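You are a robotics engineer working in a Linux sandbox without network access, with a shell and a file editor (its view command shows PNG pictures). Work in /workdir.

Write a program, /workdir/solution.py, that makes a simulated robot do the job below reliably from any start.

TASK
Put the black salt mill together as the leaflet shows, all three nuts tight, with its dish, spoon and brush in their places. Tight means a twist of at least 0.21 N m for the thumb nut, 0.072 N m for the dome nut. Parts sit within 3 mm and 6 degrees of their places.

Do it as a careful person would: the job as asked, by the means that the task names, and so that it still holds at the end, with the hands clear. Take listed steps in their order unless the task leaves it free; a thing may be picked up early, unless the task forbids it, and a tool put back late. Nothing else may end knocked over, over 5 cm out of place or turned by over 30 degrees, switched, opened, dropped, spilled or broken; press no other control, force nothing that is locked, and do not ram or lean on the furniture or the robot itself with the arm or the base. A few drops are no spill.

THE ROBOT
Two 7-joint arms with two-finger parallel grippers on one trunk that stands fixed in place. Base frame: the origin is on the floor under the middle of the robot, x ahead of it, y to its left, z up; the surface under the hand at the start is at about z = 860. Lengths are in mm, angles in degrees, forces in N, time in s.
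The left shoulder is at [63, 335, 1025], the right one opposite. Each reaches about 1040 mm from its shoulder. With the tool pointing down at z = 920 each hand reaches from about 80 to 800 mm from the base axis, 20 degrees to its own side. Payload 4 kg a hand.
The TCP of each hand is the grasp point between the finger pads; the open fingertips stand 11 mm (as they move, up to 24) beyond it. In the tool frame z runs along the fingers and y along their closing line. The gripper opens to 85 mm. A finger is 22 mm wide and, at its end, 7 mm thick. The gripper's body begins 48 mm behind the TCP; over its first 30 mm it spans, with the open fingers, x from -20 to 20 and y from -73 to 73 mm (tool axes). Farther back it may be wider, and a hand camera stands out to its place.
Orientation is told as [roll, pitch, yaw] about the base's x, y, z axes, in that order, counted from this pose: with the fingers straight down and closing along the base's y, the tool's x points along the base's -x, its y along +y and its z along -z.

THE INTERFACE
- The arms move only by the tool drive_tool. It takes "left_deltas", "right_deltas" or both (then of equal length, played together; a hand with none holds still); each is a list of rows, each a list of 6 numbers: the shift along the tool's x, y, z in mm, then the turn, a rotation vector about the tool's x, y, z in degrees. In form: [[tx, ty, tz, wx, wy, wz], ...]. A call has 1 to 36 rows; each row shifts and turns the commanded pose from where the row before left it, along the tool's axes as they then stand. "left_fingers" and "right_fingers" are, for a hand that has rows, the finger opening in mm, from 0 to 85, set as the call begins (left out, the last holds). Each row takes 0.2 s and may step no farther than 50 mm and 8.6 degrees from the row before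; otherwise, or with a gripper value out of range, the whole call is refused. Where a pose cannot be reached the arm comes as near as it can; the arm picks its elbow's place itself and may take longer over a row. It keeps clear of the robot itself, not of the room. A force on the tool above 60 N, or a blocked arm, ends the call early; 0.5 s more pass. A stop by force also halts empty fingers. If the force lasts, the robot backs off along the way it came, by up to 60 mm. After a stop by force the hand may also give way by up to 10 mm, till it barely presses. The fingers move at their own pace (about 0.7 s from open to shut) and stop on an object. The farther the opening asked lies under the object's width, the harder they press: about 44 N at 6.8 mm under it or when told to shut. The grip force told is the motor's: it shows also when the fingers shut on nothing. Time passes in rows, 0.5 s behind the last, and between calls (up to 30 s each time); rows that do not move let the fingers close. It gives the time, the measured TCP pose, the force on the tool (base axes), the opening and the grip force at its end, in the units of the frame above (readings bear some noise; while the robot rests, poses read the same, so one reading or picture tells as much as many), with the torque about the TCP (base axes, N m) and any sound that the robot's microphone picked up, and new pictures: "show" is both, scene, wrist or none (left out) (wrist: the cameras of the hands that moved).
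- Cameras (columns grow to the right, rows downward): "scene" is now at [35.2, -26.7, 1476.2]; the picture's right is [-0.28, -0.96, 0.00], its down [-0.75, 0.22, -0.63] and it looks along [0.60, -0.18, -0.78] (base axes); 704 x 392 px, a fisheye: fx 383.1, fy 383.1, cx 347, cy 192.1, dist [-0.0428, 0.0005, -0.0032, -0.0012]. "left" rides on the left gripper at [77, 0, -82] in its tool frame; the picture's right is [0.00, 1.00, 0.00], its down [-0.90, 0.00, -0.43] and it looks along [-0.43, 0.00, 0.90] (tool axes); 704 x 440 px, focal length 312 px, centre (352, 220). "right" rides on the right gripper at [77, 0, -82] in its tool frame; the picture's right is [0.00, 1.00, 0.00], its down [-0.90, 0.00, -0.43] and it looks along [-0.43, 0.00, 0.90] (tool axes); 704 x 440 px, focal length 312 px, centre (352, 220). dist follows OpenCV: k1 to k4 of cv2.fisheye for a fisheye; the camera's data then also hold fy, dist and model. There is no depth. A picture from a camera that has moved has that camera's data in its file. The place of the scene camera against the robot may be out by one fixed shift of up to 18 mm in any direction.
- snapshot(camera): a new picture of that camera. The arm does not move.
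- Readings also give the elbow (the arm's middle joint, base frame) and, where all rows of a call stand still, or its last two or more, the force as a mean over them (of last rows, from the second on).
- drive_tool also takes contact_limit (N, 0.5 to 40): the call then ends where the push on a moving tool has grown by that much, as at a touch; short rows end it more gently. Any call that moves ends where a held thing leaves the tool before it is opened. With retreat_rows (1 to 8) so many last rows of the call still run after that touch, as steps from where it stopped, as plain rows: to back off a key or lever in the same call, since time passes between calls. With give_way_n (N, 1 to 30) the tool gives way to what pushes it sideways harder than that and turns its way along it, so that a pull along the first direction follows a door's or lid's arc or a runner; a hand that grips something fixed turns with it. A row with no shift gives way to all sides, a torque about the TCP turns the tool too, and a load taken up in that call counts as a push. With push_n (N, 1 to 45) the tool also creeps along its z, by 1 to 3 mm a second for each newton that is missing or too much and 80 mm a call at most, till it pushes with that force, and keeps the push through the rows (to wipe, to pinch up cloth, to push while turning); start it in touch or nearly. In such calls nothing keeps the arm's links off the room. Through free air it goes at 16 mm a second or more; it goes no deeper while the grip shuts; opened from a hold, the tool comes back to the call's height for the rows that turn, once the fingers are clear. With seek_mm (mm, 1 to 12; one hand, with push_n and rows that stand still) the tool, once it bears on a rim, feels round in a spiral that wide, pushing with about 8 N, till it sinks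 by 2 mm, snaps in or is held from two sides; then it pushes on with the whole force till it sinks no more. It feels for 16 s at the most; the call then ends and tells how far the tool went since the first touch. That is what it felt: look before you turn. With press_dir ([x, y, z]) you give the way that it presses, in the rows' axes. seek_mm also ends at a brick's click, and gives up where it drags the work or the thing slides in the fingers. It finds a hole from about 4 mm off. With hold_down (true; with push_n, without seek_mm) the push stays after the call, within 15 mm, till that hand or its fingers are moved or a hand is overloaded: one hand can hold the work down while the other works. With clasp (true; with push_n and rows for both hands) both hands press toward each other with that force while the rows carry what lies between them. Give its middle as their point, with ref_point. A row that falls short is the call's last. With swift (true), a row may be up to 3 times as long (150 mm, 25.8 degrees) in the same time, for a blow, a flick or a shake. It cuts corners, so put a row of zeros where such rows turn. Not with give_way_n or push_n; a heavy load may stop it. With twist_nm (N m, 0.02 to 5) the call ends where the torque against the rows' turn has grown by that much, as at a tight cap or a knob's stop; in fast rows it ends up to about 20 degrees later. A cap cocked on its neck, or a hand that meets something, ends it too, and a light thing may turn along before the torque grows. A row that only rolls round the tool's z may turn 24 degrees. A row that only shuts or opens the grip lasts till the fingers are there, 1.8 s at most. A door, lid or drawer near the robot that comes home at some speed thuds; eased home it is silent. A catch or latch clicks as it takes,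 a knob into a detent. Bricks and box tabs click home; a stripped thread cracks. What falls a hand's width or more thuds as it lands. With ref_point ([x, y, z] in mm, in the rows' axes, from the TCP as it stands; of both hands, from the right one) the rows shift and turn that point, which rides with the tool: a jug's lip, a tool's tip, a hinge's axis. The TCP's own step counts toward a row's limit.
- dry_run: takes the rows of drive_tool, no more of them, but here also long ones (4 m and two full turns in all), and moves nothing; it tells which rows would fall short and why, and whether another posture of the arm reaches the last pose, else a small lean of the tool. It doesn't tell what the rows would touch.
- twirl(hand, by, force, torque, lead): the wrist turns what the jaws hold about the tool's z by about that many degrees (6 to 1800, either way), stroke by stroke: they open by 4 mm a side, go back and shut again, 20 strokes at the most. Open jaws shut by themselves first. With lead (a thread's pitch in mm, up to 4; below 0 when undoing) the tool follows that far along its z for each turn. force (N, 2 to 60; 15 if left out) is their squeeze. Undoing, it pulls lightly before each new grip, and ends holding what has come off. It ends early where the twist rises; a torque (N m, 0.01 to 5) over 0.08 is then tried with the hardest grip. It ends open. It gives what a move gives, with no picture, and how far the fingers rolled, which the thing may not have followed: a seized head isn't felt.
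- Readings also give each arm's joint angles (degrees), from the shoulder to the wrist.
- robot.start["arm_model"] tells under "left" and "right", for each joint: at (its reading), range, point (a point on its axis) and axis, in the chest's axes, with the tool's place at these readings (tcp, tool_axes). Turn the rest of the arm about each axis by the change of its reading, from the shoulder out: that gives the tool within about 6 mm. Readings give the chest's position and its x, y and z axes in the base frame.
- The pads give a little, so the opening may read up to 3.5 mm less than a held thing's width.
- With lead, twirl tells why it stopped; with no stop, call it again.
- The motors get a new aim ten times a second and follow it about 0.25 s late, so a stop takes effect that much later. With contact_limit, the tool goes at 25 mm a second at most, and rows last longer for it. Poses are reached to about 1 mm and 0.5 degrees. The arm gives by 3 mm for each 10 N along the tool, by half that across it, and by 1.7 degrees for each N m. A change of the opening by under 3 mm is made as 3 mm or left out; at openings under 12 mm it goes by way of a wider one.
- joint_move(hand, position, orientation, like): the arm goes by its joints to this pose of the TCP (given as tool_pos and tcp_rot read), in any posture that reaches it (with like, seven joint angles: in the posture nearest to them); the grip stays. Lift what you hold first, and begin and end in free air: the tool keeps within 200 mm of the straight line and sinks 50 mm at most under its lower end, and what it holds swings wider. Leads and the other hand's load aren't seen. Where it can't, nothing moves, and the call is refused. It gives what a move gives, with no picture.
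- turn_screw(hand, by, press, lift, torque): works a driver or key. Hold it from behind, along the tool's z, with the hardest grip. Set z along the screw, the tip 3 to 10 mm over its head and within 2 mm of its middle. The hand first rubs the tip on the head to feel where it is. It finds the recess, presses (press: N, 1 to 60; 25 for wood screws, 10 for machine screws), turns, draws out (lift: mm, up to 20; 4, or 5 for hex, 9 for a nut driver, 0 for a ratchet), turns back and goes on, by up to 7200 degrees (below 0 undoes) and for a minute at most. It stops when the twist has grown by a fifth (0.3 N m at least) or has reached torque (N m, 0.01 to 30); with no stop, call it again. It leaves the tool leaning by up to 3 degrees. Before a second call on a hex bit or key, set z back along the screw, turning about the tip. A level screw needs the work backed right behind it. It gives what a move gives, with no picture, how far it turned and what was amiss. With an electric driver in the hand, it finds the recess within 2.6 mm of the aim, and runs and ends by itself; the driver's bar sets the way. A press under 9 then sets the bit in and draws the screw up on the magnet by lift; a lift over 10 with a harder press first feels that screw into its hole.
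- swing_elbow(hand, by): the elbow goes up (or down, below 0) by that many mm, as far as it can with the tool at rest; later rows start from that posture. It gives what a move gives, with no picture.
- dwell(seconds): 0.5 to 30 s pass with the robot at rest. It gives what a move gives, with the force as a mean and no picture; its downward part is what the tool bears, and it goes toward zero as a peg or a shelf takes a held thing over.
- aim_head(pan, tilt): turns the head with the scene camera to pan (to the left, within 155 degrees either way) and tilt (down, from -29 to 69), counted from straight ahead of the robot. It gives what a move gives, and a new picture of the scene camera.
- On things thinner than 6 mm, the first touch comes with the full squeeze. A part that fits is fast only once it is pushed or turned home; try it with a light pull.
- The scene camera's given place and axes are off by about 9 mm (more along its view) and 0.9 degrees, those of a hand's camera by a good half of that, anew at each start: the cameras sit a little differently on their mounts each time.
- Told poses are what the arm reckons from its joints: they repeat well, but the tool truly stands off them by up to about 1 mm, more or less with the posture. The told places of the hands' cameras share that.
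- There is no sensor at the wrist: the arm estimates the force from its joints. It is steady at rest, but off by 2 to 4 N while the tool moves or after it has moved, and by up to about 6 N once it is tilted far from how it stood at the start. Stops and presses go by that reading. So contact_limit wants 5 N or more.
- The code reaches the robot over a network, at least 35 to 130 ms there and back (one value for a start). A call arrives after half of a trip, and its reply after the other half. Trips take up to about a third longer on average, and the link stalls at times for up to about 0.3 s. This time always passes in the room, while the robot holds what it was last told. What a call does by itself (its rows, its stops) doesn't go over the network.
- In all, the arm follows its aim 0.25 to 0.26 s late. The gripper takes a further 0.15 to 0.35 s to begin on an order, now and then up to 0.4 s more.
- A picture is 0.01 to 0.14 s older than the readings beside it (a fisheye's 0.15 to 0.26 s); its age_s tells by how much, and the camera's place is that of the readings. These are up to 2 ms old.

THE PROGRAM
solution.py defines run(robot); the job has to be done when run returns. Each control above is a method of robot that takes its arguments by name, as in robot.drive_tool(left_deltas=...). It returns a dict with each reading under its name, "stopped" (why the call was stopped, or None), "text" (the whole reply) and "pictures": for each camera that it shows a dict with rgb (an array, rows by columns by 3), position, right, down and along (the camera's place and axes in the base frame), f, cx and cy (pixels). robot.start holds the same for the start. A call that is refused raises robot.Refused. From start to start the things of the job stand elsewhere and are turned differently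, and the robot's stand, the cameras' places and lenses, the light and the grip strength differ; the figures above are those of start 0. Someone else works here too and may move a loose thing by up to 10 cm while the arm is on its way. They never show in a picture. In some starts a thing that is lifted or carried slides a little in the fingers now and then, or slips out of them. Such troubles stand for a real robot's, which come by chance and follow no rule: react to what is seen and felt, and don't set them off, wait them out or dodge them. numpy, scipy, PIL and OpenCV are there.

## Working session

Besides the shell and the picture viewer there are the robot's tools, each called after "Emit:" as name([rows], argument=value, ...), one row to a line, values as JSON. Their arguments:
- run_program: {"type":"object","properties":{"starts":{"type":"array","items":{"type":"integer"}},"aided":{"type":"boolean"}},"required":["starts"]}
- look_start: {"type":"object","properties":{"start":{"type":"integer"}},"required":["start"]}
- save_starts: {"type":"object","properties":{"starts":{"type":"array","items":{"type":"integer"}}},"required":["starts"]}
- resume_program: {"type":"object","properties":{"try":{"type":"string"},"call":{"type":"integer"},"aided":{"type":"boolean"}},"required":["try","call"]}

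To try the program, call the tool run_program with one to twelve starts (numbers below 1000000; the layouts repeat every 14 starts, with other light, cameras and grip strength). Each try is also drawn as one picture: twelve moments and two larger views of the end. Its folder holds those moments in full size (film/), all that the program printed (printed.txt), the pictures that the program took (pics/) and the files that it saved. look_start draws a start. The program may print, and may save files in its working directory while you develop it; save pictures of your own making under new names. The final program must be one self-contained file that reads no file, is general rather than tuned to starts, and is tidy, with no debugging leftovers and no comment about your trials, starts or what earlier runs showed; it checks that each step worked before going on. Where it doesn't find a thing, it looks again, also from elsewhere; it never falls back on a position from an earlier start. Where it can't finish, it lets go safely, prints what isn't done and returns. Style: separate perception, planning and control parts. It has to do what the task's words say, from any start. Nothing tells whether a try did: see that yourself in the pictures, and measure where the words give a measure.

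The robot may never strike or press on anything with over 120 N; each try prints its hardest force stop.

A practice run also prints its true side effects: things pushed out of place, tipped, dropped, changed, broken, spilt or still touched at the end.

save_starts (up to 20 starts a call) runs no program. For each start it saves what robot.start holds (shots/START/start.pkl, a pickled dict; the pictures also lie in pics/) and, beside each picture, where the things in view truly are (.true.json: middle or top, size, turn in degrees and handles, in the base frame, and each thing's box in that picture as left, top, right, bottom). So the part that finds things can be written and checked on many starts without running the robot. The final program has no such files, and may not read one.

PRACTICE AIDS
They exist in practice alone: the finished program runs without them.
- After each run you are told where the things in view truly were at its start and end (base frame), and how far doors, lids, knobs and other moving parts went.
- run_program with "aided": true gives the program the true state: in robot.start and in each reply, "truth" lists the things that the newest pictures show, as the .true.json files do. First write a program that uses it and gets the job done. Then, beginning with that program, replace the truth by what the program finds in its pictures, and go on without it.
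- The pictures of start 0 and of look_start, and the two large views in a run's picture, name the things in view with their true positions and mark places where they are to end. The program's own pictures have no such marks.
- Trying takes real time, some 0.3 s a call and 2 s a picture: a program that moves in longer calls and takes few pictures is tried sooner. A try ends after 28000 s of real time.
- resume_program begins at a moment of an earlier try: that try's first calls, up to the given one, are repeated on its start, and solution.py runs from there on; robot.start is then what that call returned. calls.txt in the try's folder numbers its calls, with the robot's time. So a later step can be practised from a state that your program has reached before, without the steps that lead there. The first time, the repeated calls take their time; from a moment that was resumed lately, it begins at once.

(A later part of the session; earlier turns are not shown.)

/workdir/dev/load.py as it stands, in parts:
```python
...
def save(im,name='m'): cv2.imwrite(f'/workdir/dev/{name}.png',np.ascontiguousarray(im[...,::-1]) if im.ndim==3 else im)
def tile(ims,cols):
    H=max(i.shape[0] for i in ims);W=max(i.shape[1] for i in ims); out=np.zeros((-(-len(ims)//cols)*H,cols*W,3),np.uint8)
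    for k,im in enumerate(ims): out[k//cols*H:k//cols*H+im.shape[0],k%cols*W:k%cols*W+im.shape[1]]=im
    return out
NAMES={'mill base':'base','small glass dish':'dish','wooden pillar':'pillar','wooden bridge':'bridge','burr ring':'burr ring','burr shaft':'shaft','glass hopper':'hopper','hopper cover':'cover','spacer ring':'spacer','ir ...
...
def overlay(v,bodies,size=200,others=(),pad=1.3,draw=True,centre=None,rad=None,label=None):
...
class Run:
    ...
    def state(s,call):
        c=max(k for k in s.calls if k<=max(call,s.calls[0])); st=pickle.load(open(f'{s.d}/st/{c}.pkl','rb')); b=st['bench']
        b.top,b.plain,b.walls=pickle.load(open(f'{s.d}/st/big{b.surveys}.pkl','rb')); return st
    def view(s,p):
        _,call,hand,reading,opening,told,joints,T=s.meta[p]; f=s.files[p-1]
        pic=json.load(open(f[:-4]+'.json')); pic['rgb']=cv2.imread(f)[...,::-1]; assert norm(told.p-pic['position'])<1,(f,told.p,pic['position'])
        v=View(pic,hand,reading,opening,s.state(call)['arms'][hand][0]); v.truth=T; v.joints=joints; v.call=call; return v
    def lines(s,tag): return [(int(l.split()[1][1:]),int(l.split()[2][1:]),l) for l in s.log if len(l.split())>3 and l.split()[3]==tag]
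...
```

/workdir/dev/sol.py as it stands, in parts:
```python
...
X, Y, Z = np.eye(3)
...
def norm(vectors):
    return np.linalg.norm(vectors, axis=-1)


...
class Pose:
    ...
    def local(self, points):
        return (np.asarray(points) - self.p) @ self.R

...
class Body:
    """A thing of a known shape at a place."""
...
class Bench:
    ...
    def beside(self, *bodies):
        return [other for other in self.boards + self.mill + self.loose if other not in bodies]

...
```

```bash
cd /workdir; cat src/60_arm.py src/40_reach.py
```

```text
# =============================================================================
# Control
# =============================================================================

STILL = [0.0] * 6


class Mishap(Exception):
    """Something went other than planned."""


class Slip(Mishap):
    """A part has left the fingers."""

    def __init__(self, body):
        super().__init__(f"the {body.kind} slipped out of the fingers")
        self.body = body


class Link:
    """The robot, and what it told last."""

    def __init__(self, robot):
        self.robot = robot
        self.state = dict(robot.start)

    def call(self, name, **arguments):
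        try:
            reply = getattr(self.robot, name)(**arguments)
        except self.robot.Refused as refusal:
            raise Mishap(f"{name} was refused: {refusal}") from refusal
        self.state.update(reply)
        return reply


class Arm:
    """One arm with its gripper and camera."""

    RELAXED_JOINTS = (-18, 10, 0, 88, 0, 88, 45)

    def __init__(self, link, hand):
        self.link, self.hand, self.side = link, hand, SIDE[hand]
        self.reach = Reach(link.state, hand)
        self.lens = Lens(self.reading.inverse() @ told_pose(self._picture()))
        self.aim = self.pose
        self.load, self.opening_asked = None, self.opening

    def told(self, name):
        return self.link.state[f"{self.hand}_{name}"]

    @property
    def reading(self):
        axes = Rotation.from_euler("xyz", self.told("tcp_rot"), degrees=True).as_matrix()
        return Pose(self.told("tool_pos"), axes @ FINGERS_DOWN)

    @property
    def pose(self):
        return self.reading.shifted(self.lens.reading_bias)

    @property
    def aim(self):
        """The commanded pose, from which the next rows count."""
        return self._aim.shifted(self.lens.reading_bias)

    @aim.setter
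    def aim(self, pose):
        self._aim = pose.shifted(-self.lens.reading_bias)

    @property
    def opening(self):
        return self.told("opening")

    @property
    def twist(self):
        angles = self.told("joint angles")
        reckoned, read = self.reach.twist(self.aim), -self.side * (angles[4] + angles[6])
        return read + wrap(reckoned - read)

    @property
    def awkward(self):
        """Whether the arm has wound itself into a posture with little way left."""
        angles = self.told("joint angles")
        return angles[1] < 0 or abs(angles[2]) > 65

    @property
    def held(self):
        return self.load and Body(self.load.kind, self.pose @ self.load.hold)

    def _picture(self):
        return self.link.call("snapshot", camera=self.hand)["pictures"][self.hand]

    def look(self):
        return View(self._picture(), self.hand, self.reading, self.opening, self.lens)

    def drive(self, rows, fingers=None, **options):
        """Plays the rows, in as many calls as it takes. Returns why it stopped early, or None."""
        if fingers is not None:
            options[f"{self.hand}_fingers"] = self.opening_asked = float(np.clip(fingers, 0, 85))
        for first in range(0, len(rows), 36):
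            options[f"{self.hand}_deltas"] = rows[first:first + 36]
            stopped = self.link.call("drive_tool", **options)["stopped"]
            if self.load and (self.opening < self.opening_asked + 1.5 or "left the tool" in str(stopped)):
                self.aim, body, self.load = self.pose, self.held, None
                raise Slip(body)
            if stopped:
                return stopped
        return None

    def rows_to(self, goals, step, spin):
        rows, here = [], self.aim
        for goal in goals:
            shift, rotation = goal.p - here.p, turn_vector(here.R.T @ goal.R)
            count = int(max(norm(shift) / step, norm(rotation) / spin)) + 1
            rows += [(np.r_[shift @ here.R @ turn(rotation * k / count), rotation] / count).tolist()
                     for k in range(count)]
            here = goal
        return rows

    def can_follow(self, goals):
        rows = self.rows_to(goals, 1000, 180)
        try:
            return "every row is in reach" in self.link.call("dry_run", **{f"{self.hand}_deltas": rows})["text"]
        except Mishap:
            return False

    def move(self, *goals, step=45.0, **options):
        """Goes through the goals in straight lines. Returns why it stopped early, or None."""
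        start, goal = self.aim, goals[-1]
        stopped = self.drive(self.rows_to(goals, step, 8.4) + [STILL], **options)
        if "on the row's line" in str(stopped):
            way = unit(goal.p - start.p)
            goal = goal.shifted(dot(self.pose.p - goal.p, way) * way)
        elif stopped:
            goal = self.pose
        off = norm(self.pose.p - goal.p) + norm(turn_vector(self.pose.R @ goal.R.T))
        self.aim = goal if off < (5 if "contact_limit" in options else 2) and "push_n" not in options else self.pose
        return stopped

    def glide(self, *goals, **options):
        """A move through free air."""
        stopped = self.move(*goals, **options)
        if stopped or norm(self.pose.p - goals[-1].p) > 8:
            raise Mishap(f"the {self.hand} hand did not get there: {stopped or 'out of reach'}")
        self.aim = self.aim.shifted((self.pose.p - self.aim.p) / 2)

    def feel(self, goal, limit=7.0):
        """Goes slowly until it touches something. Returns whether it did."""
        return bool(self.move(goal, step=max(2.0, norm(goal.p - self.aim.p) / 30), contact_limit=limit))

    def creep(self, goal):
        """Goes slowly, close to things but without touching them."""
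        self.glide(goal, step=5, contact_limit=10)

    def set_fingers(self, opening):
        self.drive([STILL] * 2, fingers=opening)

    def press_down(self, *goals, **options):
        """Moves, or stays, while it presses lightly downward."""
        return self.move(*goals or [self.aim] * 2, push_n=6, press_dir=(-Z @ self.aim.R).tolist(), **options)

    def twirl(self, angle, **options):
        """Turns what is between the fingers. Returns whether the torque asked for has ended it."""
        stopped = self.link.call("twirl", hand=self.hand, by=float(angle), **options)["stopped"]
        self.aim = self.pose
        DEV(None, "  twirl", angle, options.get("torque"), self.pose.p, self.link.state.get("fingers rolled"), arm=self)
        return "rose to the torque" in str(stopped)

    def relax(self, pose):
        """Goes to a pose in free air by the joints, which leaves the arm in an easy posture."""
        turns = Rotation.from_matrix(pose.R @ FINGERS_DOWN).as_euler("xyz", degrees=True)
        with suppress(Mishap):
            self.link.call("joint_move", hand=self.hand, position=pose.p.tolist(), orientation=turns.tolist(),
                           like=list(self.RELAXED_JOINTS))
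            self.aim = self.pose
        DEV(None, "  relaxed", self.hand, self.told("joint angles"), arm=self)


# =============================================================================
# Planning: reach, room and routes
# =============================================================================

class Reach:
    """What one arm can reach, reckoned with its elbow up. Its methods take stacks of poses too."""

    def __init__(self, state, hand):
        model = state["arm_model"][hand]
        joints = np.array([*model["point"], model["tcp"]]) + state["chest position"]
        self.hand = hand
        self.shoulder = np.r_[joints[0, :2], joints[1, 2]]
        self.upper, self.fore, self.tool_length = norm(np.diff(joints[1::2], axis=0))

    def span(self, tool):
        return tool.p - self.tool_length * tool.z - self.shoulder

    def slack(self, tool):
        """How much farther the arm could stretch."""
        return self.upper + self.fore - norm(self.span(tool))

    def wrist(self, tool):
        """How far the wrist is bent down and aside, and how far it is twisted."""
        length, along = norm(self.span(tool))[..., None], unit(self.span(tool))
        up = unit(Z - along * along[..., 2:])
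        ahead = np.clip((self.fore ** 2 + length ** 2 - self.upper ** 2) / (2 * self.fore * length), -1, 1)
        drop = np.sqrt(1 - ahead ** 2)
        forearm, top = ahead * along - drop * up, ahead * up + drop * along
        halfway = unit(forearm + tool.z)
        carried = top - 2 * dot(top, halfway)[..., None] * halfway
        return np.degrees([np.arctan2(-dot(tool.z, top), dot(tool.z, forearm)),
                           np.arcsin(np.clip(dot(tool.z, np.cross(top, forearm)), -1, 1)),
                           np.arctan2(dot(carried, tool.y), dot(carried, tool.x))])

    def twist(self, tool):
        return self.wrist(tool)[2]

    def allows(self, tool, twist_limit=180):
        bend, _, twist = self.wrist(tool)
        span = self.span(tool)
        return ((self.slack(tool) > 7) & (norm(span[..., :2]) > 240) & (span[..., 0] > 130)
                & (bend < 113) & (np.abs(twist) <= twist_limit))

    def strain(self, tool):
        """How awkward a pose is; infinite if it is out of reach."""
        bend, aside, twist = self.wrist(tool)
        excess = np.maximum([(np.abs(twist) - 70) / 30, (50 - self.slack(tool)) / 10, (25 - bend) / 8,
                             (np.abs(aside) - 25) / 15, angle_between(tool.z, -Z) / 15], 0)
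        return np.where(self.allows(tool, 150), excess.sum(0), np.inf)

    def yaw_for(self, point, twist):
        return heading(point - self.shoulder) + 180 + twist

    def eased(self, tool, about, slack=20):
        """The pose, with the fingers leaning outward about a point as far as the reach asks."""
        axis = level(heading(tool.p - self.shoulder) - 90)
        leaned = (tool.turned(turn(lean * axis), about) for lean in range(64))
        return next((pose for pose in leaned if self.slack(pose) > slack), tool)

    def sweep(self, start, goal, via=None, twist=None):
        """Closely spaced poses from start to goal, turning the way that the wrist can go."""
        leans = [swing(-Z, pose.z) for pose in (start, goal)]
        first, last = (heading(-lean.T @ pose.x) for lean, pose in zip(leans, (start, goal)))
        expected = self.twist(goal) - (self.twist(start) if twist is None else twist)
        spin = expected + wrap(last - first - expected)
        leans = turn_vector(leans)
        via = (start.p + goal.p) / 2 if via is None else via
        length = 2 * max(norm(via - start.p), norm(goal.p - via))
        t = np.linspace(0, 1, int(max(length / 12, abs(spin) / 3.5, norm(leans[1] - leans[0]) / 3)) + 2)[:, None]
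        turns = (Rotation.from_rotvec(leans[0] + t * (leans[1] - leans[0]), degrees=True)
                 * Rotation.from_rotvec((first + t * spin) * Z, degrees=True))
        return Pose((1 - t) ** 2 * start.p + 2 * t * (1 - t) * via + t ** 2 * goal.p, turns.as_matrix() @ FINGERS_DOWN)


def way_out(tool):
    """The most upward way along which the open fingers leave what is between them."""
    return unit(Z - tool.y * tool.y[2])


class Room:
    """What the hands have to keep clear of: everything on the bench but the bodies left out."""

    def __init__(self, bench, *left_out, headroom=16.0):
        self.bench, self.ground, self.headroom = bench, bench.ground, headroom
        self.strays = set(bench.missing) - {body.kind for body in left_out if body} | {"pillar"}
        bodies = [body for body in bench.beside(*left_out) if body not in bench.boards]
        self.points = np.vstack([bench.walls, bench.rims, clouds(bodies)])

    @cached_property
    def relief(self):
        heights = self.ground.height.copy()
        np.maximum.at(heights, Chart.cells(self.points), self.points[:, 2])
        return heights

    @cached_property
    def skyline(self):
        """The height to travel over. It allows for a part that stands where none is known."""
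        stray = max(SHAPES[kind].high[2] - SHAPES[kind].sunk for kind in self.strays)
        floor = self.ground.table + SHAPES["board"].high[2] + stray
        return np.maximum(ndimage.maximum_filter(self.relief, 9), floor) + self.headroom

    def near(self, point, reach=400):
        return self.points[norm(self.points - point) < reach]

    def seems_free(self, tools, opening):
        """A quick test whether the hand stays above everything, for each pose of a stack."""
        corners = tools(gripper(opening).corners().reshape(-1, 3))
        free = (corners[..., 2] > self.ground.height[Chart.cells(corners)] + 0.9).all(-1)
        points = tools[free](gripper(opening).cloud[::3])
        free[free] = (points[..., 2] > self.relief[Chart.cells(points)]).all(-1)
        return free

    def lift_needed(self, tools, outline):
        """How far each pose has to rise for these points of the tool to pass over everything."""
        points = tools(outline)
        return np.maximum((self.skyline[Chart.cells(points)] - points[..., 2]).max(-1), 0)

    def above(self, reach, tool, outline):
        """The pose lifted over everything, and leaning about its lowest point as far as the reach then asks."""
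        for _ in range(3):
            points = tool(outline)
            tool = reach.eased(tool, points[points[:, 2].argmin()], 11)
            tool = tool.shifted(self.lift_needed(tool, outline) * Z)
        return tool

    def route(self, reach, start, goal, outline, twist=None, low=False):
        """A stack of poses from above the start to above the goal, or None. A low one avoids passing over things."""
        start, goal = self.above(reach, start, outline), self.above(reach, goal, outline)
        middle, best, least = (start.p + goal.p) / 2, None, np.inf
        vias = [np.r_[(end.p + 200 * level(angle))[:2], middle[2]] for end in (goal, start) for angle in range(0, 360, 45)]
        for via in [middle, *vias]:
            path = reach.sweep(start, goal, via, twist)
            cost = norm(np.diff(path.p, axis=0)).sum() + 500 * low * (~self.bench.top[Chart.cells(path.p)]).any()
            path.p[:, 2] = arched(path.p[:, 2] + self.lift_needed(path, outline))
            cost += 3 * path.p[:, 2].max()
            if cost < least and reach.allows(path)[1:].all():
                best, least = path, cost
            if best and not low:
                break
        return best

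    def viewpoint(self, reach, target, twist, distance):
        """A pose from which the hand's camera looks closely and aslant at the target."""
        axes = facing(reach.yaw_for(target, twist)) @ turn(-12 * Y)
        tool = Pose(target - distance * axes[:, 2], axes)
        for _ in range(4):
            tool = reach.eased(tool, target)
            tool = tool.shifted(self.lift_needed(tool, gripper(85).cloud) * Z)
        return tool

    @cached_property
    def spare(self):
        """How far each cell lies inside a level, empty stretch that is well away from the table's edge."""
        surface = self.ground.surface
        even = ndimage.maximum_filter(surface, 3) == ndimage.minimum_filter(surface, 3)
        empty = (surface <= len(self.bench.boards)) & (self.relief < self.ground.height + 2) & self.bench.plain
        safe = (Chart.depth(self.bench.top) > 50) & (np.abs(Chart.points(0)[..., 1]) < 600)
        return Chart.depth(even & empty & safe)


def arched(heights):
    """Heights that rise and fall once, not too steeply, and nowhere lie below the given ones."""
    apart = np.abs(np.subtract.outer(*[np.arange(len(heights))] * 2))
    heights = (heights - 14 * np.maximum(apart - 1, 0)).max(1)
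    return np.minimum(np.maximum.accumulate(heights), np.maximum.accumulate(heights[::-1])[::-1])


def survey_poses(side, table, offset):
    """Poses from which one hand's camera sees its half of the table from all sides."""
    rows = ((450, (430, 260, 90), 90, 0), (660, (70, 260, 450), 180, 40),
            (620, (500, 330, 160), 270, 8), (480, (100, 290, 470), 180, 8))
    return [Pose((x - abs(offset), side * (y + offset), table + 225), facing(side * yaw, lean))
            for x, ys, yaw, lean in rows for y in ys]


def parking_pose(side, table):
    return Pose((400, side * 560, table + 270), facing(side * 170))
```

```bash
cd /workdir; cat dev/load.py dev/trace.py dev/t25.py dev/ed.py dev/build.sh dev/lg.sh
```

```text
import sys,glob,json,pickle,os,time
sys.path.insert(0,'/workdir/dev')
from sol import *
np.set_printoptions(precision=2,suppress=True,linewidth=170)
NOM=Pose((76.9,0,-81.4),turn(-25.47*Y)@turn(90*Z))
def pic_view(f,lenses,opening=85):
    p=json.load(open(f[:-4]+'.json')); p['rgb']=cv2.imread(f)[...,::-1]
    h='left' if 'left' in os.path.basename(f) else 'right'
    v=View(p,h,told_pose(p)@NOM.inverse(),opening,lenses[h]); v.name=os.path.basename(f)[:-4]; return v
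def run_views(run,n=22):
    """all wrist pictures of a run, calibrated on the first n"""
    lenses={h:Lens(NOM) for h in SIDE}
    fs=[f for f in sorted(glob.glob(f'/workdir/runs/{run}/pics/*.png'),key=lambda f:int(os.path.basename(f).split('_')[0])) if '000_' not in f and 'scene' not in f]
    V=[pic_view(f,lenses) for f in fs]
    c=f'/workdir/dev/cache/{run}.pkl'; os.makedirs('/workdir/dev/cache',exist_ok=True)
    if not os.path.exists(c):
        m=match_features(V[:n]); e=calibrate(V[:n],m)
        pickle.dump(({h:(l.offset.p,l.offset.R,l.zoom) for h,l in lenses.items()},[(v.pose.p,v.pose.R) for v in V[:n]],m,e),open(c,'wb'))
    L,P,m,e=pickle.load(open(c,'rb'))
    for h in L: lenses[h].offset=Pose(*L[h][:2]); lenses[h].zoom=L[h][2]
    for v in V: v.correct(); v.__dict__.pop('beside_hand',None)
    for v,p in zip(V,P): v.pose=Pose(*p)
    return V,m,lenses,e
SURVEYS={s:f'006_start{s}' for s in (0,1,2,3,5,6,7,8,9,10,11,12)}; SURVEYS[13]='005_start13'; SURVEYS[4]='008_start4'
def survey_views(s): return run_views(SURVEYS[s],26 if s==13 else 22)
def save(im,name='m'): cv2.imwrite(f'/workdir/dev/{name}.png',np.ascontiguousarray(im[...,::-1]) if im.ndim==3 else im)
def tile(ims,cols):
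    H=max(i.shape[0] for i in ims);W=max(i.shape[1] for i in ims); out=np.zeros((-(-len(ims)//cols)*H,cols*W,3),np.uint8)
    for k,im in enumerate(ims): out[k//cols*H:k//cols*H+im.shape[0],k%cols*W:k%cols*W+im.shape[1]]=im
    return out
NAMES={'mill base':'base','small glass dish':'dish','wooden pillar':'pillar','wooden bridge':'bridge','burr ring':'burr ring','burr shaft':'shaft','glass hopper':'hopper','hopper cover':'cover','spacer ring':'spacer','iron crank':'crank','wooden grip':'grip','salt spoon':'spoon','burr brush':'brush','thumb nut':'thumb nut','dome nut':'dome nut'}
def truth(s,every=False):
    d={}
    def add(t):
        if not any(k[0]==t['name'] and norm(np.array(k[1])-t['centre'])<6 for k in d): d[(t['name'],tuple(t['centre']))]=t
    if s in SURVEYS and s!=4:
        for r in pickle.load(open(f'/workdir/runs/{SURVEYS[s]}/data.pkl','rb')):
            for t in r['st']['truth']: add(t)
    for q in os.listdir('/workdir/shots'):
        if int(q)%14==s%14:
            for f in glob.glob(f'/workdir/shots/{q}/pics/*.true.json'):
                for t in json.load(open(f))['things']: add(t)
    return [t for t in d.values() if every or t["name"] in NAMES]
def true_body(t):
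    k=NAMES[t['name']]; R=turn(t['yaw']*Z)@turn(t['tilt']*X)
    p=np.array(t['centre'])-R@SHAPES[k].middle
    if t['tilt']==0: p[2]=t['foot_top_z'][0]
    return Body(k,Pose(p,R))
def overlay(v,bodies,size=200,others=(),pad=1.3,draw=True,centre=None,rad=None,label=None):
    c=v.project(bodies[0].middle if centre is None else centre); r=pad*(rad or bodies[0].shape.radius)*v.focal/v.pose.local(bodies[0].middle if centre is None else centre)[2]; s=size/2/r
    im=cv2.warpAffine(v.rgb,np.array([[s,0,size/2-s*c[0]],[0,s,size/2-s*c[1]]]),(size,size),flags=cv2.INTER_CUBIC)
    if draw:
        t=Trace(bodies,v,others,bodies[0].middle,1)
        for q in (t.pixels-c)*s+size/2: cv2.circle(im,(int(q[0]*8),int(q[1]*8)),5,(0,255,255),-1,cv2.LINE_AA,3)
    im=np.ascontiguousarray(im[::-1,::-1])
    if label: cv2.putText(im,label,(2,11),0,.38,(0,0,0),3); cv2.putText(im,label,(2,11),0,.38,(255,255,255),1)
    return im
def best_views(V,b,n=8):
    vs=[v for v in V if v.shows(b.middle[None])[0]]
    return sorted(vs,key=lambda v:norm(v.pose.p-b.middle))[:n]
def ground(s):
    z,B=pickle.load(open('/workdir/dev/cache/slabs.pkl','rb'))[s]; return Ground(z,[Body(k,Pose(p,R)) for k,p,R in B])
START=pickle.load(open('/workdir/shots/0/start.pkl','rb')); REACH=[Reach(START,h) for h in SIDE]
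def bench(s): return pickle.load(open(f'/workdir/dev/cache/bench{s}.pkl','rb'))
def tell(p):
    if not p: return 'NONE'
    r=REACH[p.hand=='right']
    f=lambda s:f"{s.tool.p.round().astype(int).tolist()} l{angle_between(s.tool.z,-Z)*np.sign(s.tool.x[2]):.0f} w{r.wrist(s.tool).round().astype(int).tolist()} o{s.opening-p.grasp.width:.0f} c{s.cost:.1f}"
    return f"{p.hand[0]} w{p.grasp.width} g{p.grasp.cost:.1f} | {f(p.pick)} | {f(p.place)} ->tilt{angle_between(p.target.z,Z):.0f}"
class Run:
    def __init__(s,name):
        s.d=f'/workdir/runs/{name}'; s.meta={m[0]:m for m in pickle.load(open(s.d+'/st/views.pkl','rb'))}
        s.calls=sorted(int(f[:-4]) for f in os.listdir(s.d+'/st') if f[0].isdigit()); s.log=open(s.d+'/log.txt').read().split('\n')
        s.files=[f for f in sorted(glob.glob(s.d+'/pics/*.png'),key=lambda f:int(os.path.basename(f).split('_')[0])) if '000_' not in os.path.basename(f)[:4]]
    def state(s,call):
        c=max(k for k in s.calls if k<=max(call,s.calls[0])); st=pickle.load(open(f'{s.d}/st/{c}.pkl','rb')); b=st['bench']
        b.top,b.plain,b.walls=pickle.load(open(f'{s.d}/st/big{b.surveys}.pkl','rb')); return st
    def view(s,p):
        _,call,hand,reading,opening,told,joints,T=s.meta[p]; f=s.files[p-1]
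        pic=json.load(open(f[:-4]+'.json')); pic['rgb']=cv2.imread(f)[...,::-1]; assert norm(told.p-pic['position'])<1,(f,told.p,pic['position'])
        v=View(pic,hand,reading,opening,s.state(call)['arms'][hand][0]); v.truth=T; v.joints=joints; v.call=call; return v
    def lines(s,tag): return [(int(l.split()[1][1:]),int(l.split()[2][1:]),l) for l in s.log if len(l.split())>3 and l.split()[3]==tag]
def topmap(B,centre,rad=200,px=500,extra=()):
    """x up, y left"""
    im=np.full((px,px,3),255,np.uint8); s=px/2/rad
    def put(P,c):
        q=np.rint(px/2-s*(P[:,:2]-np.array(centre)[:2])).astype(int); q=q[((q>=0)&(q<px)).all(1)]; im[q[:,0],q[:,1]]=c
    put(B.walls[B.walls[:,2]<B.table+10],(255,0,0)); put(B.walls[(B.walls[:,2]>B.table+100)&(B.walls[:,2]<B.table+105)],(255,150,150))
    for b in B.boards: put(b.pose(b.shape.edges[:,:3]),(0,150,0))
    for b in B.mill+B.loose:
        put(b.cloud,(0,0,0)); q=np.rint(px/2-s*(b.middle[:2]-np.array(centre)[:2])).astype(int); cv2.putText(im,b.kind,(int(q[1])+8,int(q[0])-8),0,.35,(0,0,255),1)
    for P in extra: put(P,(255,0,255))
    return im


# ---- dev tracing
import sys,pickle,time,os,traceback
NAMES={'mill base':'base','small glass dish':'dish','wooden pillar':'pillar','wooden bridge':'bridge','burr ring':'burr ring','burr shaft':'shaft','glass hopper':'hopper','hopper cover':'cover','spacer ring':'spacer','iron crank':'crank','wooden grip':'grip','salt spoon':'spoon','burr brush':'brush','thumb nut':'thumb nut','dome nut':'dome nut'}
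class _T: log=None; job=None; calls=0; pics=0; views=[]; truth=[]; t0=time.time(); states={}
def _f(x):
    if isinstance(x,(float,np.floating)): return f'{x:.2f}'.rstrip('0').rstrip('.') if abs(x)<1 else f'{x:.1f}'
    if isinstance(x,(np.ndarray,list,tuple)): return '['+' '.join(_f(y) for y in x)+']'
    return str(x)
def _body(b):
    s=f'{b.kind}{_f(b.middle)} t{b.tilt:.0f}'+(f' y{heading(b.pose.x):.1f}' if b.shape.period else '')+f' s{b.score:.2f}'
    T=[t for t in _T.truth if NAMES.get(t['name'])==b.kind]
    if T:
        t=min(T,key=lambda t:norm(b.middle-t['centre'])); s+=f" (true d{_f(np.round(np.array(t['centre'])-b.middle))} t{t['tilt']}"+(f" y{t['yaw']})" if b.shape.period else ')')
    return s
def DEV(job,tag,*a,bodies=(),arm=None,plan=None,load=None,planned=None):
    if not _T.log: return
    job=_T.job; st=job.arms['left'].link.state if job else {'clock':0}
    out=[f"{st['clock']:.0f} c{_T.calls} p{_T.pics}",tag,*map(_f,a),*(['\n      '*(tag=='SURVEY')+_body(b) for b in bodies])]
    if arm: out.append(f"| off{_f(arm.pose.p-arm.aim.p)} F{_f(arm.told('wrist_force'))} w{arm.opening} {(st.get('stopped') or '')[:28]}")
    if plan:
        r=job.arms[plan.hand].reach
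        f=lambda s:f"{_f(s.tool.p.round().astype(int))} l{angle_between(s.tool.z,-Z)*np.sign(s.tool.x[2]):.0f} w{_f(r.wrist(s.tool).round().astype(int))} o{s.opening-plan.grasp.width:.0f} c{s.cost:.1f}"
        out.append(f"{plan.hand} w{plan.grasp.width} g{plan.grasp.cost:.1f} | {f(plan.pick)} | {f(plan.place)} ->tilt{angle_between(plan.target.z,Z):.0f}")
    if planned:
        m=SHAPES[load.kind].middle
        out.append(f"hold-plan{_f(load.hold(m)-planned(m))} {_f(turn_vector(swing(planned.z,load.hold.z)))}")
    if tag=='  load' and not a[0]: return
    print(*out,file=_T.log,flush=True)
    if job and tag[0]!=' ' or tag in('  taken','  hover'):
        os.makedirs('st',exist_ok=True)
        b=job.bench; big=(b.top,b.plain,b.walls)
        if tag=='SURVEY' or not os.path.exists(f'st/big{b.surveys}.pkl'): pickle.dump(big,open(f'st/big{b.surveys}.pkl','wb'))
        b.top=b.plain=b.walls=None
        pickle.dump(dict(bench=b,arms={h:(x.lens,x.load,x._aim) for h,x in job.arms.items()},job={k:v for k,v in vars(job).items() if k not in('arms','reaches','bench')},plan=plan,bodies=bodies),open(f'st/{_T.calls}.pkl','wb'))
        b.top,b.plain,b.walls=big
        pickle.dump(_T.views,open('st/views.pkl','wb'))
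_call,_look,_init,_run=Link.call,Arm.look,Job.__init__,run
def _call2(self,name,**kw):
    _T.calls+=1; r=_call(self,name,**kw)
    if name=='snapshot': _T.pics+=1; _T.truth=r.get('truth',[])
    odd=[l for l in r.get('text','').split('\n') if any(w in l for w in('sound','heard','thud','crack','click'))]
    if odd: DEV(None,'  SOUND',odd)
    if name=='dry_run' and 'every row' not in r['text']: DEV(None,'  dry',r['text'].replace('\n',' ')[:200])
    return r
def _look2(self):
    v=_look(self); _T.views.append((_T.pics,_T.calls,self.hand,v.reading,v.opening,v.told,self.told('joint angles'),[t for t in _T.truth if t['name'] in NAMES])); return v
def _init2(self,robot):
    _init(self,robot); _T.job=self
    if robot.start['clock']>1:
        d,c=open('/workdir/dev/resume.txt').read().split(); s=pickle.load(open(f'/workdir/runs/{d}/st/{c}.pkl','rb'))
        b=self.bench=s['bench']; b.top,b.plain,b.walls=pickle.load(open(f'/workdir/runs/{d}/st/big{b.surveys}.pkl','rb')); vars(self).update(s['job'])
        for h,x in self.arms.items(): x.lens,x.load,x._aim=s['arms'][h]; x.opening_asked=max(x.opening-10,0)
_survey=Bench.survey
def _survey2(self,views):
    import fcntl,ctypes,gc
    with open('/tmp/survey.lock','a') as f:
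        fcntl.flock(f,fcntl.LOCK_EX); _survey(self,views)
        for v in views:
            for k in('cues','gradients'): v.__dict__.pop(k,None)
        gc.collect(); ctypes.CDLL('libc.so.6').malloc_trim(0)
def run(robot):
    Bench.survey=_survey2
    Link.call,Arm.look,Job.__init__=_call2,_look2,_init2
    import types; m=sys.modules['sol']=types.ModuleType('sol'); vars(m).update({k:v for k,v in globals().items() if isinstance(v,type)})
    for v in list(vars(m).values()):
        if isinstance(v,type) and v.__module__==__name__: v.__module__='sol'
    _T.log=open('log.txt','w')
    try: _run(robot)
    except Exception: traceback.print_exc(file=_T.log); _T.log.flush(); raise
    finally: DEV(None,'END real',time.time()-_T.t0,time.process_time(),__import__('resource').getrusage(0).ru_maxrss//1024)
from load import *
rows=[]
for name in sys.argv[1:]:
    r=Run(name)
    sl={pp:cc for cc,pp,ll in r.lines('slide')}
    for c,p,l in r.lines('taken'):
        st=r.state(c); load=st['arms'][r.meta[p][2]][1]; kind=load.kind
        def loc(q):
            m=r.meta[q]; T=[t for t in m[7] if NAMES[t['name']]==kind]
            return m[3].local(min(T,key=lambda t:norm(m[3].p-t['centre']))['centre']) if T else np.full(3,np.nan)
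        for q in (p+1,p+2):
            if q not in sl: break
            v=r.view(q); others=st['bench'].mill
            def fitted(shift,a,b,blurs=(3,1.5,.8)): return refit(Body(kind,v.tool@load.hold.shifted(shift)),[v],stiffness((a,0.1,a),(0.1,b,0.1),v.tool.R),others,blurs)
            n1=fitted(0*Z,.02,.02,(0.8,)); n2=fitted(0*Z,.1,.1,(0.8,))
            best=max((fitted(s,5,1.5) for s in (0*Z,4*Z,8*Z,-4*Z,4*X,-4*X)),key=by_score)
            m=SHAPES[kind].middle; d=lambda b:v.tool.local(b.middle)-load.hold(m)
            rows.append((best.score-n2.score,f"{name[-8:]} {kind} p{q} true{(loc(q)-loc(p)).round(1)} n1 {n1.score:.2f} n2 {n2.score:.2f} {d(n2).round(1)} best {best.score:.2f} {d(best).round(1)}"))
print(len(rows))
for g,s in sorted(rows)[::-1][:22]: print(f'{g:.2f}',s)
import glob
def path(k): return glob.glob(f'/workdir/src/{k}*')[0]
def sub(k,a,b,n=1):
    f=path(k); s=open(f).read(); assert s.count(a)==n,(f,s.count(a),a); open(f,'w').write(s.replace(a,b))
def cut(k,a,z,b):
    """replace from marker a up to (not including) marker z"""
    f=path(k); s=open(f).read(); assert s.count(a)==1,(f,s.count(a),a); i=s.index(a); j=s.index(z,i+len(a)) if z else len(s); open(f,'w').write(s[:i]+b+s[j:])
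#!/bin/bash
# build.sh -> dev build with tracing; build.sh final -> clean file
cd /workdir; cat src/*.py dev/trace.py > dev/sol.py
if [ "$1" = final ]; then cat src/*.py | grep -v '^ *DEV(' > solution.py; else cat dev/sol.py "$@" > solution.py; fi
#!/bin/bash
# lg.sh run from_clock to_clock [exclude regex]
grep -v "^      " /workdir/runs/$1/log.txt | awk -v a=$2 -v b=$3 '$1+0>=a && $1+0<=b && $2 ~ /^c[0-9]/' | grep -v -E "${4:-XXXX}" | sed -E 's/base\[[^(]*//; s/stopped in row/stop/; s/\.0\b//g' | cut -c1-${W:-200}
```

```bash
cd /workdir; for r in runs/016_*; do echo $r; grep -E "slide.*True" $r/log.txt | cut -c1-200; done; grep -n "PLAN spoon" runs/016_*/log.txt | cut -c1-250
```

```text
runs/016_start14
2092 c1010 p213   slide 0.35 0.52 [5.9 0.14 -8.8] True
2163 c1025 p215   slide 0.44 0.59 [0.35 0.03 -1.8] True
runs/016_start21
579 c405 p92   slide 0.2 0.56 [-0.6 0.05 2.7] True
1327 c629 p135   slide 0.13 0.41 [1.3 -0.19 9.3] True
1819 c991 p216   slide 0.35 0.53 [1.8 0.05 -2.3] True
2319 c1185 p254   slide 0.32 0.56 [1.3 0.06 0.92] True
runs/016_start24
runs/016_start27
runs/016_start14/log.txt:331:2062 c995 p209 PLAN spoon left w4.3 g1.6 | [594 276 967] l20 w[65 -20 -70] o16 c1.4 | [658 -33 977] l20 w[70 -15 -37] o16 c1.3 ->tilt0
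runs/016_start21/log.txt:366:2235 c1127 p240 PLAN spoon left w4.3 g2.3 | [605 290 973] l-0 w[74 0 93] o16 c0.8 | [503 -97 983] l0 w[86 0 -82] o16 c0.4 ->tilt0
runs/016_start24/log.txt:401:2399 c1309 p286 PLAN spoon left w4.3 g1.6 | [645 342 969] l5 w[79 -5 -89] o16 c1.0 | [622 4 978] l5 w[81 -1 -13] o9 c0.3 ->tilt0
runs/016_start27/log.txt:350:2180 c1040 p222 PLAN spoon left w4.3 g2.9 | [675 359 970] l10 w[82 10 81] o16 c1.0 | [664 25 980] l10 w[99 10 78] o5 c6.3 ->tilt0
```

```bash
cd /workdir; export OMP_NUM_THREADS=1 OPENBLAS_NUM_THREADS=1; dev/lg.sh 016_start14 2050 2250 "mill|recognise"; cd dev; python t25.py 016_start14 016_start21 016_start24 016_start27
```

```text
2062 c994 p209 LOCATE spoon spoon[594.4 270.3 917.3] t0 y-80.2 s0.77 (true d[1 -1 -0] t0 y-80) spoon[594.3 270.3 917.4] t0 y-77.9 s0.71 (true d[1 -1 -0] t0 y-80)
2062 c995 p209 PLAN spoon left w4.3 g1.6 | [594 276 967] l20 w[65 -20 -70] o16 c1.4 | [658 -33 977] l20 w[70 -15 -37] o16 c1.3 ->tilt0
2077 c999 p210   pre [-0.24 -0.2 -0] 0.42 0.71
2079 c1001 p211   pre [-0.07 0.05 -0] 0.38 0.71
2083 c1004 p211   gripped 4 4.3 | off[0.03 -0.16 0.08] F[-1.2 0.4 0.2] w4 
2083 c1005 p212   taken hold-plan[0.4 -0.15 0.33] [0.05 0.03 0.02]
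2092 c1010 p213   slide 0.35 0.52 [5.9 0.14 -8.8] True
2092 c1010 p213   hover (true d[-0 -1 -0] t0 y-74) | off[0.05 0.07 -0.21] F[-1 0.5 -0.8] w4 
2096 c1012 p214   slide 0.43 0.56 [2.1 0.02 -1.8] False
2096 c1012 p214   hover (true d[0 -1 -0] t0 y-74) | off[0.56 -0.24 -0.41] F[-1.2 -1.2 -0.8] w4 
2100 c1014 p214   down 11.4 [0.12 0.9 11.4] | off[-0.24 1 0] F[-0.4 0.9 1] w4 stop 9 (left hand)
2117 c1015 p214   seek 11 [0.32 1.9 11] | off[0 0 0] F[-3.2 -4.8 4.4] w4 
2118 c1016 p214   down 11 [0.12 1.8 11] | off[-0.2 -0.1 0] F[-1.9 -0.3 -0.8] w4 stop 4 (left hand)
2135 c1017 p214   seek 10.7 [0.22 2.3 10.7] | off[0 0 0] F[-1.8 -5.1 5.7] w4 
2136 c1018 p214   down 10.6 [0.62 2.1 10.6] | off[0.4 -0.2 0] F[-1.3 -0.4 0.3] w4 stop 4 (left hand)
2154 c1019 p214   seek 10.3 [-1.1 -1.6 10.3] | off[0 0 0] F[1.1 -0.5 5.3] w4 
2155 c1020 p214   down 10.3 [-0.78 -1.2 10.3] | off[0.3 0.4 0] F[1.3 -0.9 -0.3] w4 stop 4 (left hand)
2156 c1021 p214 MISHAP the spoon did not go in
2163 c1025 p215   slide 0.44 0.59 [0.35 0.03 -1.8] True
2169 c1027 p215   down 12.5 [0.72 -0.48 12.5] | off[0.66 -0.34 0] F[-1.3 0.2 0.8] w4 stop 9 (left hand)
2186 c1028 p215   seek 11.9 [1.5 0.32 11.9] | off[0 0 0] F[-3.1 -2.1 6.7] w4 
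2188 c1029 p215   down 11.8 [1 0.62 11.8] | off[-0.5 0.3 0] F[-3.4 -1.3 0.3] w4 stop 3 (left hand)
2205 c1030 p215   seek 12.1 [0.22 -0.38 12.1] | off[0 0 0] F[-1.2 0.6 5.9] w4 
2206 c1031 p215   down 12.1 [-0.18 -0.18 12.1] | off[-0.4 0.2 0] F[-1.6 1 0.7] w4 stop 4 (left hand)
2223 c1032 p215   seek 11 [-1.5 -0.98 11] | off[0 0 0] F[0.4 1.1 5.2] w4 
2225 c1033 p215   down 11.2 [-1.4 -1.2 11.2] | off[0.1 -0.2 0] F[0.7 1.3 0] w4 stop 4 (left hand)
2226 c1034 p215 MISHAP the spoon did not go in
2226 c1034 p215 MISHAP there is no place to put the spoon
2226 c1034 p215 MISHAP there is no place to put the spoon
2226 c1034 p215 MISHAP there is no place to put the spoon
2226 c1034 p215 MISHAP there is no place to put the spoon
2226 c1034 p215 MISHAP there is no place to put the spoon
2226 c1034 p215 MISHAP there is no place to put the spoon
2237 c1041 p215 END real 3807.7 129.9 688
147
0.41 _start21 thumb nut p93 true[-0.3 -0.4  3.1] n1 0.10 n2 0.18 [ 0.4 -0.   0.2] best 0.59 [0.1 0.  2.6]
0.37 _start21 thumb nut p92 true[-0.  -1.   3.1] n1 0.11 n2 0.19 [ 0.4 -0.1  0.2] best 0.56 [-0.2  0.   2.9]
0.28 _start21 shaft p136 true[ 0.  -0.4 11.9] n1 0.15 n2 0.15 [-0.   0.1 -0. ] best 0.43 [ 1.5 -0.   9.1]
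0.27 _start21 shaft p135 true[ 0.  -0.6 11.3] n1 0.13 n2 0.13 [0.  0.2 0. ] best 0.41 [ 1.3 -0.   9.3]
0.26 _start14 spoon p214 true[ 0.1  0.5 -0.2] n1 0.28 n2 0.29 [ 0.1 -0.1  0. ] best 0.54 [ 7.1  0.1 -9.4]
0.24 _start21 brush p254 true[-0.1  0.3  3.1] n1 0.31 n2 0.31 [ 0.1 -0.1  0. ] best 0.56 [ 1.4 -0.   0.9]
0.19 _start21 brush p255 true[ 0.1 -0.2  3.9] n1 0.29 n2 0.29 [ 0.1 -0.   0. ] best 0.48 [ 0.6 -0.   3.3]
0.18 _start21 grip p216 true[1.8 0.8 1.4] n1 0.34 n2 0.35 [ 0.  -0.  -0.1] best 0.53 [ 1.8  0.  -2.4]
0.17 _start14 spoon p213 true[-0.2  0.1 -0.2] n1 0.35 n2 0.36 [-0.  0. -0.] best 0.52 [ 5.9  0.2 -8.8]
0.14 _start21 grip p217 true[2.  0.7 1.1] n1 0.40 n2 0.40 [ 0.1 -0.  -0.1] best 0.54 [ 1.6  0.  -2. ]
0.13 _start21 dome nut p227 true[nan nan nan] n1 0.55 n2 0.55 [-0.  -0.  -0.1] best 0.69 [ 0.9  0.  -1.4]
0.13 _start27 dome nut p209 true[nan nan nan] n1 0.66 n2 0.66 [ 0. -0. -0.] best 0.79 [ 1.   0.  -1.4]
0.10 _start14 thumb nut p106 true[-0.2 -0.2 -0.1] n1 0.47 n2 0.48 [-0.   0.  -0.1] best 0.58 [ 0.8  0.1 -1.1]
0.10 _start14 dome nut p196 true[nan nan nan] n1 0.72 n2 0.72 [ 0.  0. -0.] best 0.82 [ 1.   0.  -1.4]
0.09 _start27 thumb nut p97 true[ 1.6 -1.2 -0.6] n1 0.47 n2 0.50 [0.1 0.  0.1] best 0.59 [-0.4  0.   1.9]
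0.09 _start24 dome nut p275 true[nan nan nan] n1 0.60 n2 0.61 [ 0.1 -0.   0. ] best 0.70 [ 1.  -0.  -1.2]
0.09 _start21 dome nut p226 true[nan nan nan] n1 0.55 n2 0.56 [-0.   0.  -0.1] best 0.65 [ 0.8  0.  -1.4]
0.09 _start14 spacer p166 true[ 0.9 -1.  -0.3] n1 0.51 n2 0.51 [ 0.  0. -0.] best 0.60 [ 0.1  0.  -0.2]
0.08 _start14 spacer p165 true[ 0.7 -0.8 -0.5] n1 0.47 n2 0.47 [ 0. -0. -0.] best 0.55 [-0.1 -0.   0. ]
0.08 _start14 dome nut p195 true[nan nan nan] n1 0.70 n2 0.71 [ 0.  0. -0.] best 0.79 [ 0.9  0.  -1.2]
0.08 _start14 grip p186 true[0.5 0.5 0.9] n1 0.41 n2 0.41 [ 0.   0.  -0.1] best 0.49 [ 1.2 -0.  -1.6]
0.08 _start27 spacer p172 true[-0.2 -0.6  0.2] n1 0.50 n2 0.50 [ 0.  0. -0.] best 0.58 [ 0.8  0.  -1.1]
```

```bash
cd /workdir/dev; export OMP_NUM_THREADS=1 OPENBLAS_NUM_THREADS=1; cat > t26.py <<'E'
from load import *
ims=[]
for name in ['016_start14','016_start21','016_start24','016_start27']:
    r=Run(name)
    for c,p,l in r.lines('taken'):
        st=r.state(c); load=st['arms'][r.meta[p][2]][1]
        if load.kind!='spoon': continue
        for q in (p,p+1,p+2):
            v=r.view(q); b=Body('spoon',v.tool@load.hold)
            ims.append(overlay(v,[b],330,pad=1.0,label=f'{name} p{q}',others=st['bench'].beside() if q==p else ()))
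        break
save(tile(ims,3))
E
python t26.py
```

```text
(no output)
```

View /workdir/dev/m.png

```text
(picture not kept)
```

```bash
cd /workdir/dev; export OMP_NUM_THREADS=1 OPENBLAS_NUM_THREADS=1; ls ../runs | tail -14; cat > t27.py <<'E'
from load import *
for name in sys.argv[1:]:
    try: r=Run(name)
    except Exception as e: print(name,e); continue
    for c,p,l in r.lines('taken'):
        st=r.state(c); load=st['arms'][r.meta[p][2]][1]; kind=load.kind
        def T(q):
            m=r.meta[q]; T=[t for t in m[7] if NAMES[t['name']]==kind]
            return min(T,key=lambda t:norm(m[3].p-t['centre'])) if T else None
        q=p+1
        if q not in r.meta or not T(p) or not T(q) or r.meta[q][4]>80: continue
        d=r.meta[q][3].local(T(q)['centre'])-r.meta[p][3].local(T(p)['centre'])
        if norm(d)>2.3 or (T(p)['tilt']==0 and T(q)['tilt']>1): print(name,kind,p,d.round(1),'down in tool',(-Z@r.meta[p][3].R).round(2),(-Z@r.meta[q][3].R).round(2),'tilt',T(p)['tilt'],T(q)['tilt'])
E
python t27.py $(ls ../runs | grep -E "^01[3-6]")
```

```text
011_start4
012_start4
013_start2
013_start4
014_start3
014_start4
014_start6
014_start9
015_start10
015_start4
016_start14
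016_start21
016_start24
016_start27
014_start3 thumb nut 150 [-1.5  1.   7.2] down in tool [-0.18 -0.    0.98] [-0.17 -0.    0.99] tilt 0 1
014_start3 grip 253 [ 0.5  0.3 -0.1] down in tool [-0. -0.  1.] [-0.06  0.    1.  ] tilt 0 4
014_start4 thumb nut 114 [ 2.4  0.3 -0.2] down in tool [ 0. -0.  1.] [-0.  0.  1.] tilt 0 0
014_start4 grip 194 [ 0.3 -1.1  0.6] down in tool [-0.01  0.    1.  ] [ 0.06 -0.01  1.  ] tilt 0 4
014_start6 pillar 54 [-1.   0.1 -2.5] down in tool [0. 0. 1.] [-0.   -0.01  1.  ] tilt 0 0
014_start6 grip 260 [0.2 0.7 0.3] down in tool [-0.09 -0.    1.  ] [-0.03 -0.01  1.  ] tilt 0 3
014_start9 grip 229 [-0.1 -0.3  0.9] down in tool [ 0. -0.  1.] [-0.06  0.01  1.  ] tilt 0 4
016_start14 hopper 32 [-1.3 -0.4 -2.9] down in tool [-0.65 -0.    0.76] [ 0.76 -0.    0.64] tilt 90 179
016_start14 grip 184 [0.9 0.6 0.4] down in tool [-0.    0.01  1.  ] [-0.06  0.    1.  ] tilt 0 3
016_start21 pillar 64 [ 3.4 -1.4  0.4] down in tool [ 0.51 -0.    0.86] [-0.87  0.    0.49] tilt 90 1
016_start21 thumb nut 91 [-0.  -1.   3.1] down in tool [-0.09 -0.    1.  ] [-0.09 -0.    1.  ] tilt 0 0
016_start21 shaft 134 [ 0.  -0.6 11.3] down in tool [ 0. -0.  1.] [-0.01  0.    1.  ] tilt 0 0
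016_start21 grip 215 [1.8 0.8 1.4] down in tool [-0.26  0.    0.96] [-0.32  0.01  0.95] tilt 0 4
016_start21 spoon 243 [-1.  -0.7  2.8] down in tool [ 0. -0.  1.] [-0.01 -0.    1.  ] tilt 0 0
016_start21 brush 253 [-0.1  0.3  3.1] down in tool [-0.    0.01  1.  ] [0. 0. 1.] tilt 0 0
016_start24 grip 264 [-0.2 -0.2  0.9] down in tool [-0.26  0.    0.97] [-0.19 -0.02  0.98] tilt 0 4
016_start24 brush 299 [-0.   0.8  0.5] down in tool [-0.26 -0.01  0.97] [-0.3  -0.02  0.96] tilt 0 2
016_start27 grip 190 [0.3 0.2 0.5] down in tool [ 0. -0.  1.] [-0.06  0.    1.  ] tilt 0 3
016_start27 spoon 225 [1.1 0.5 0.5] down in tool [-0.17 -0.    0.99] [-0.18 -0.09  0.98] tilt 0 5
```

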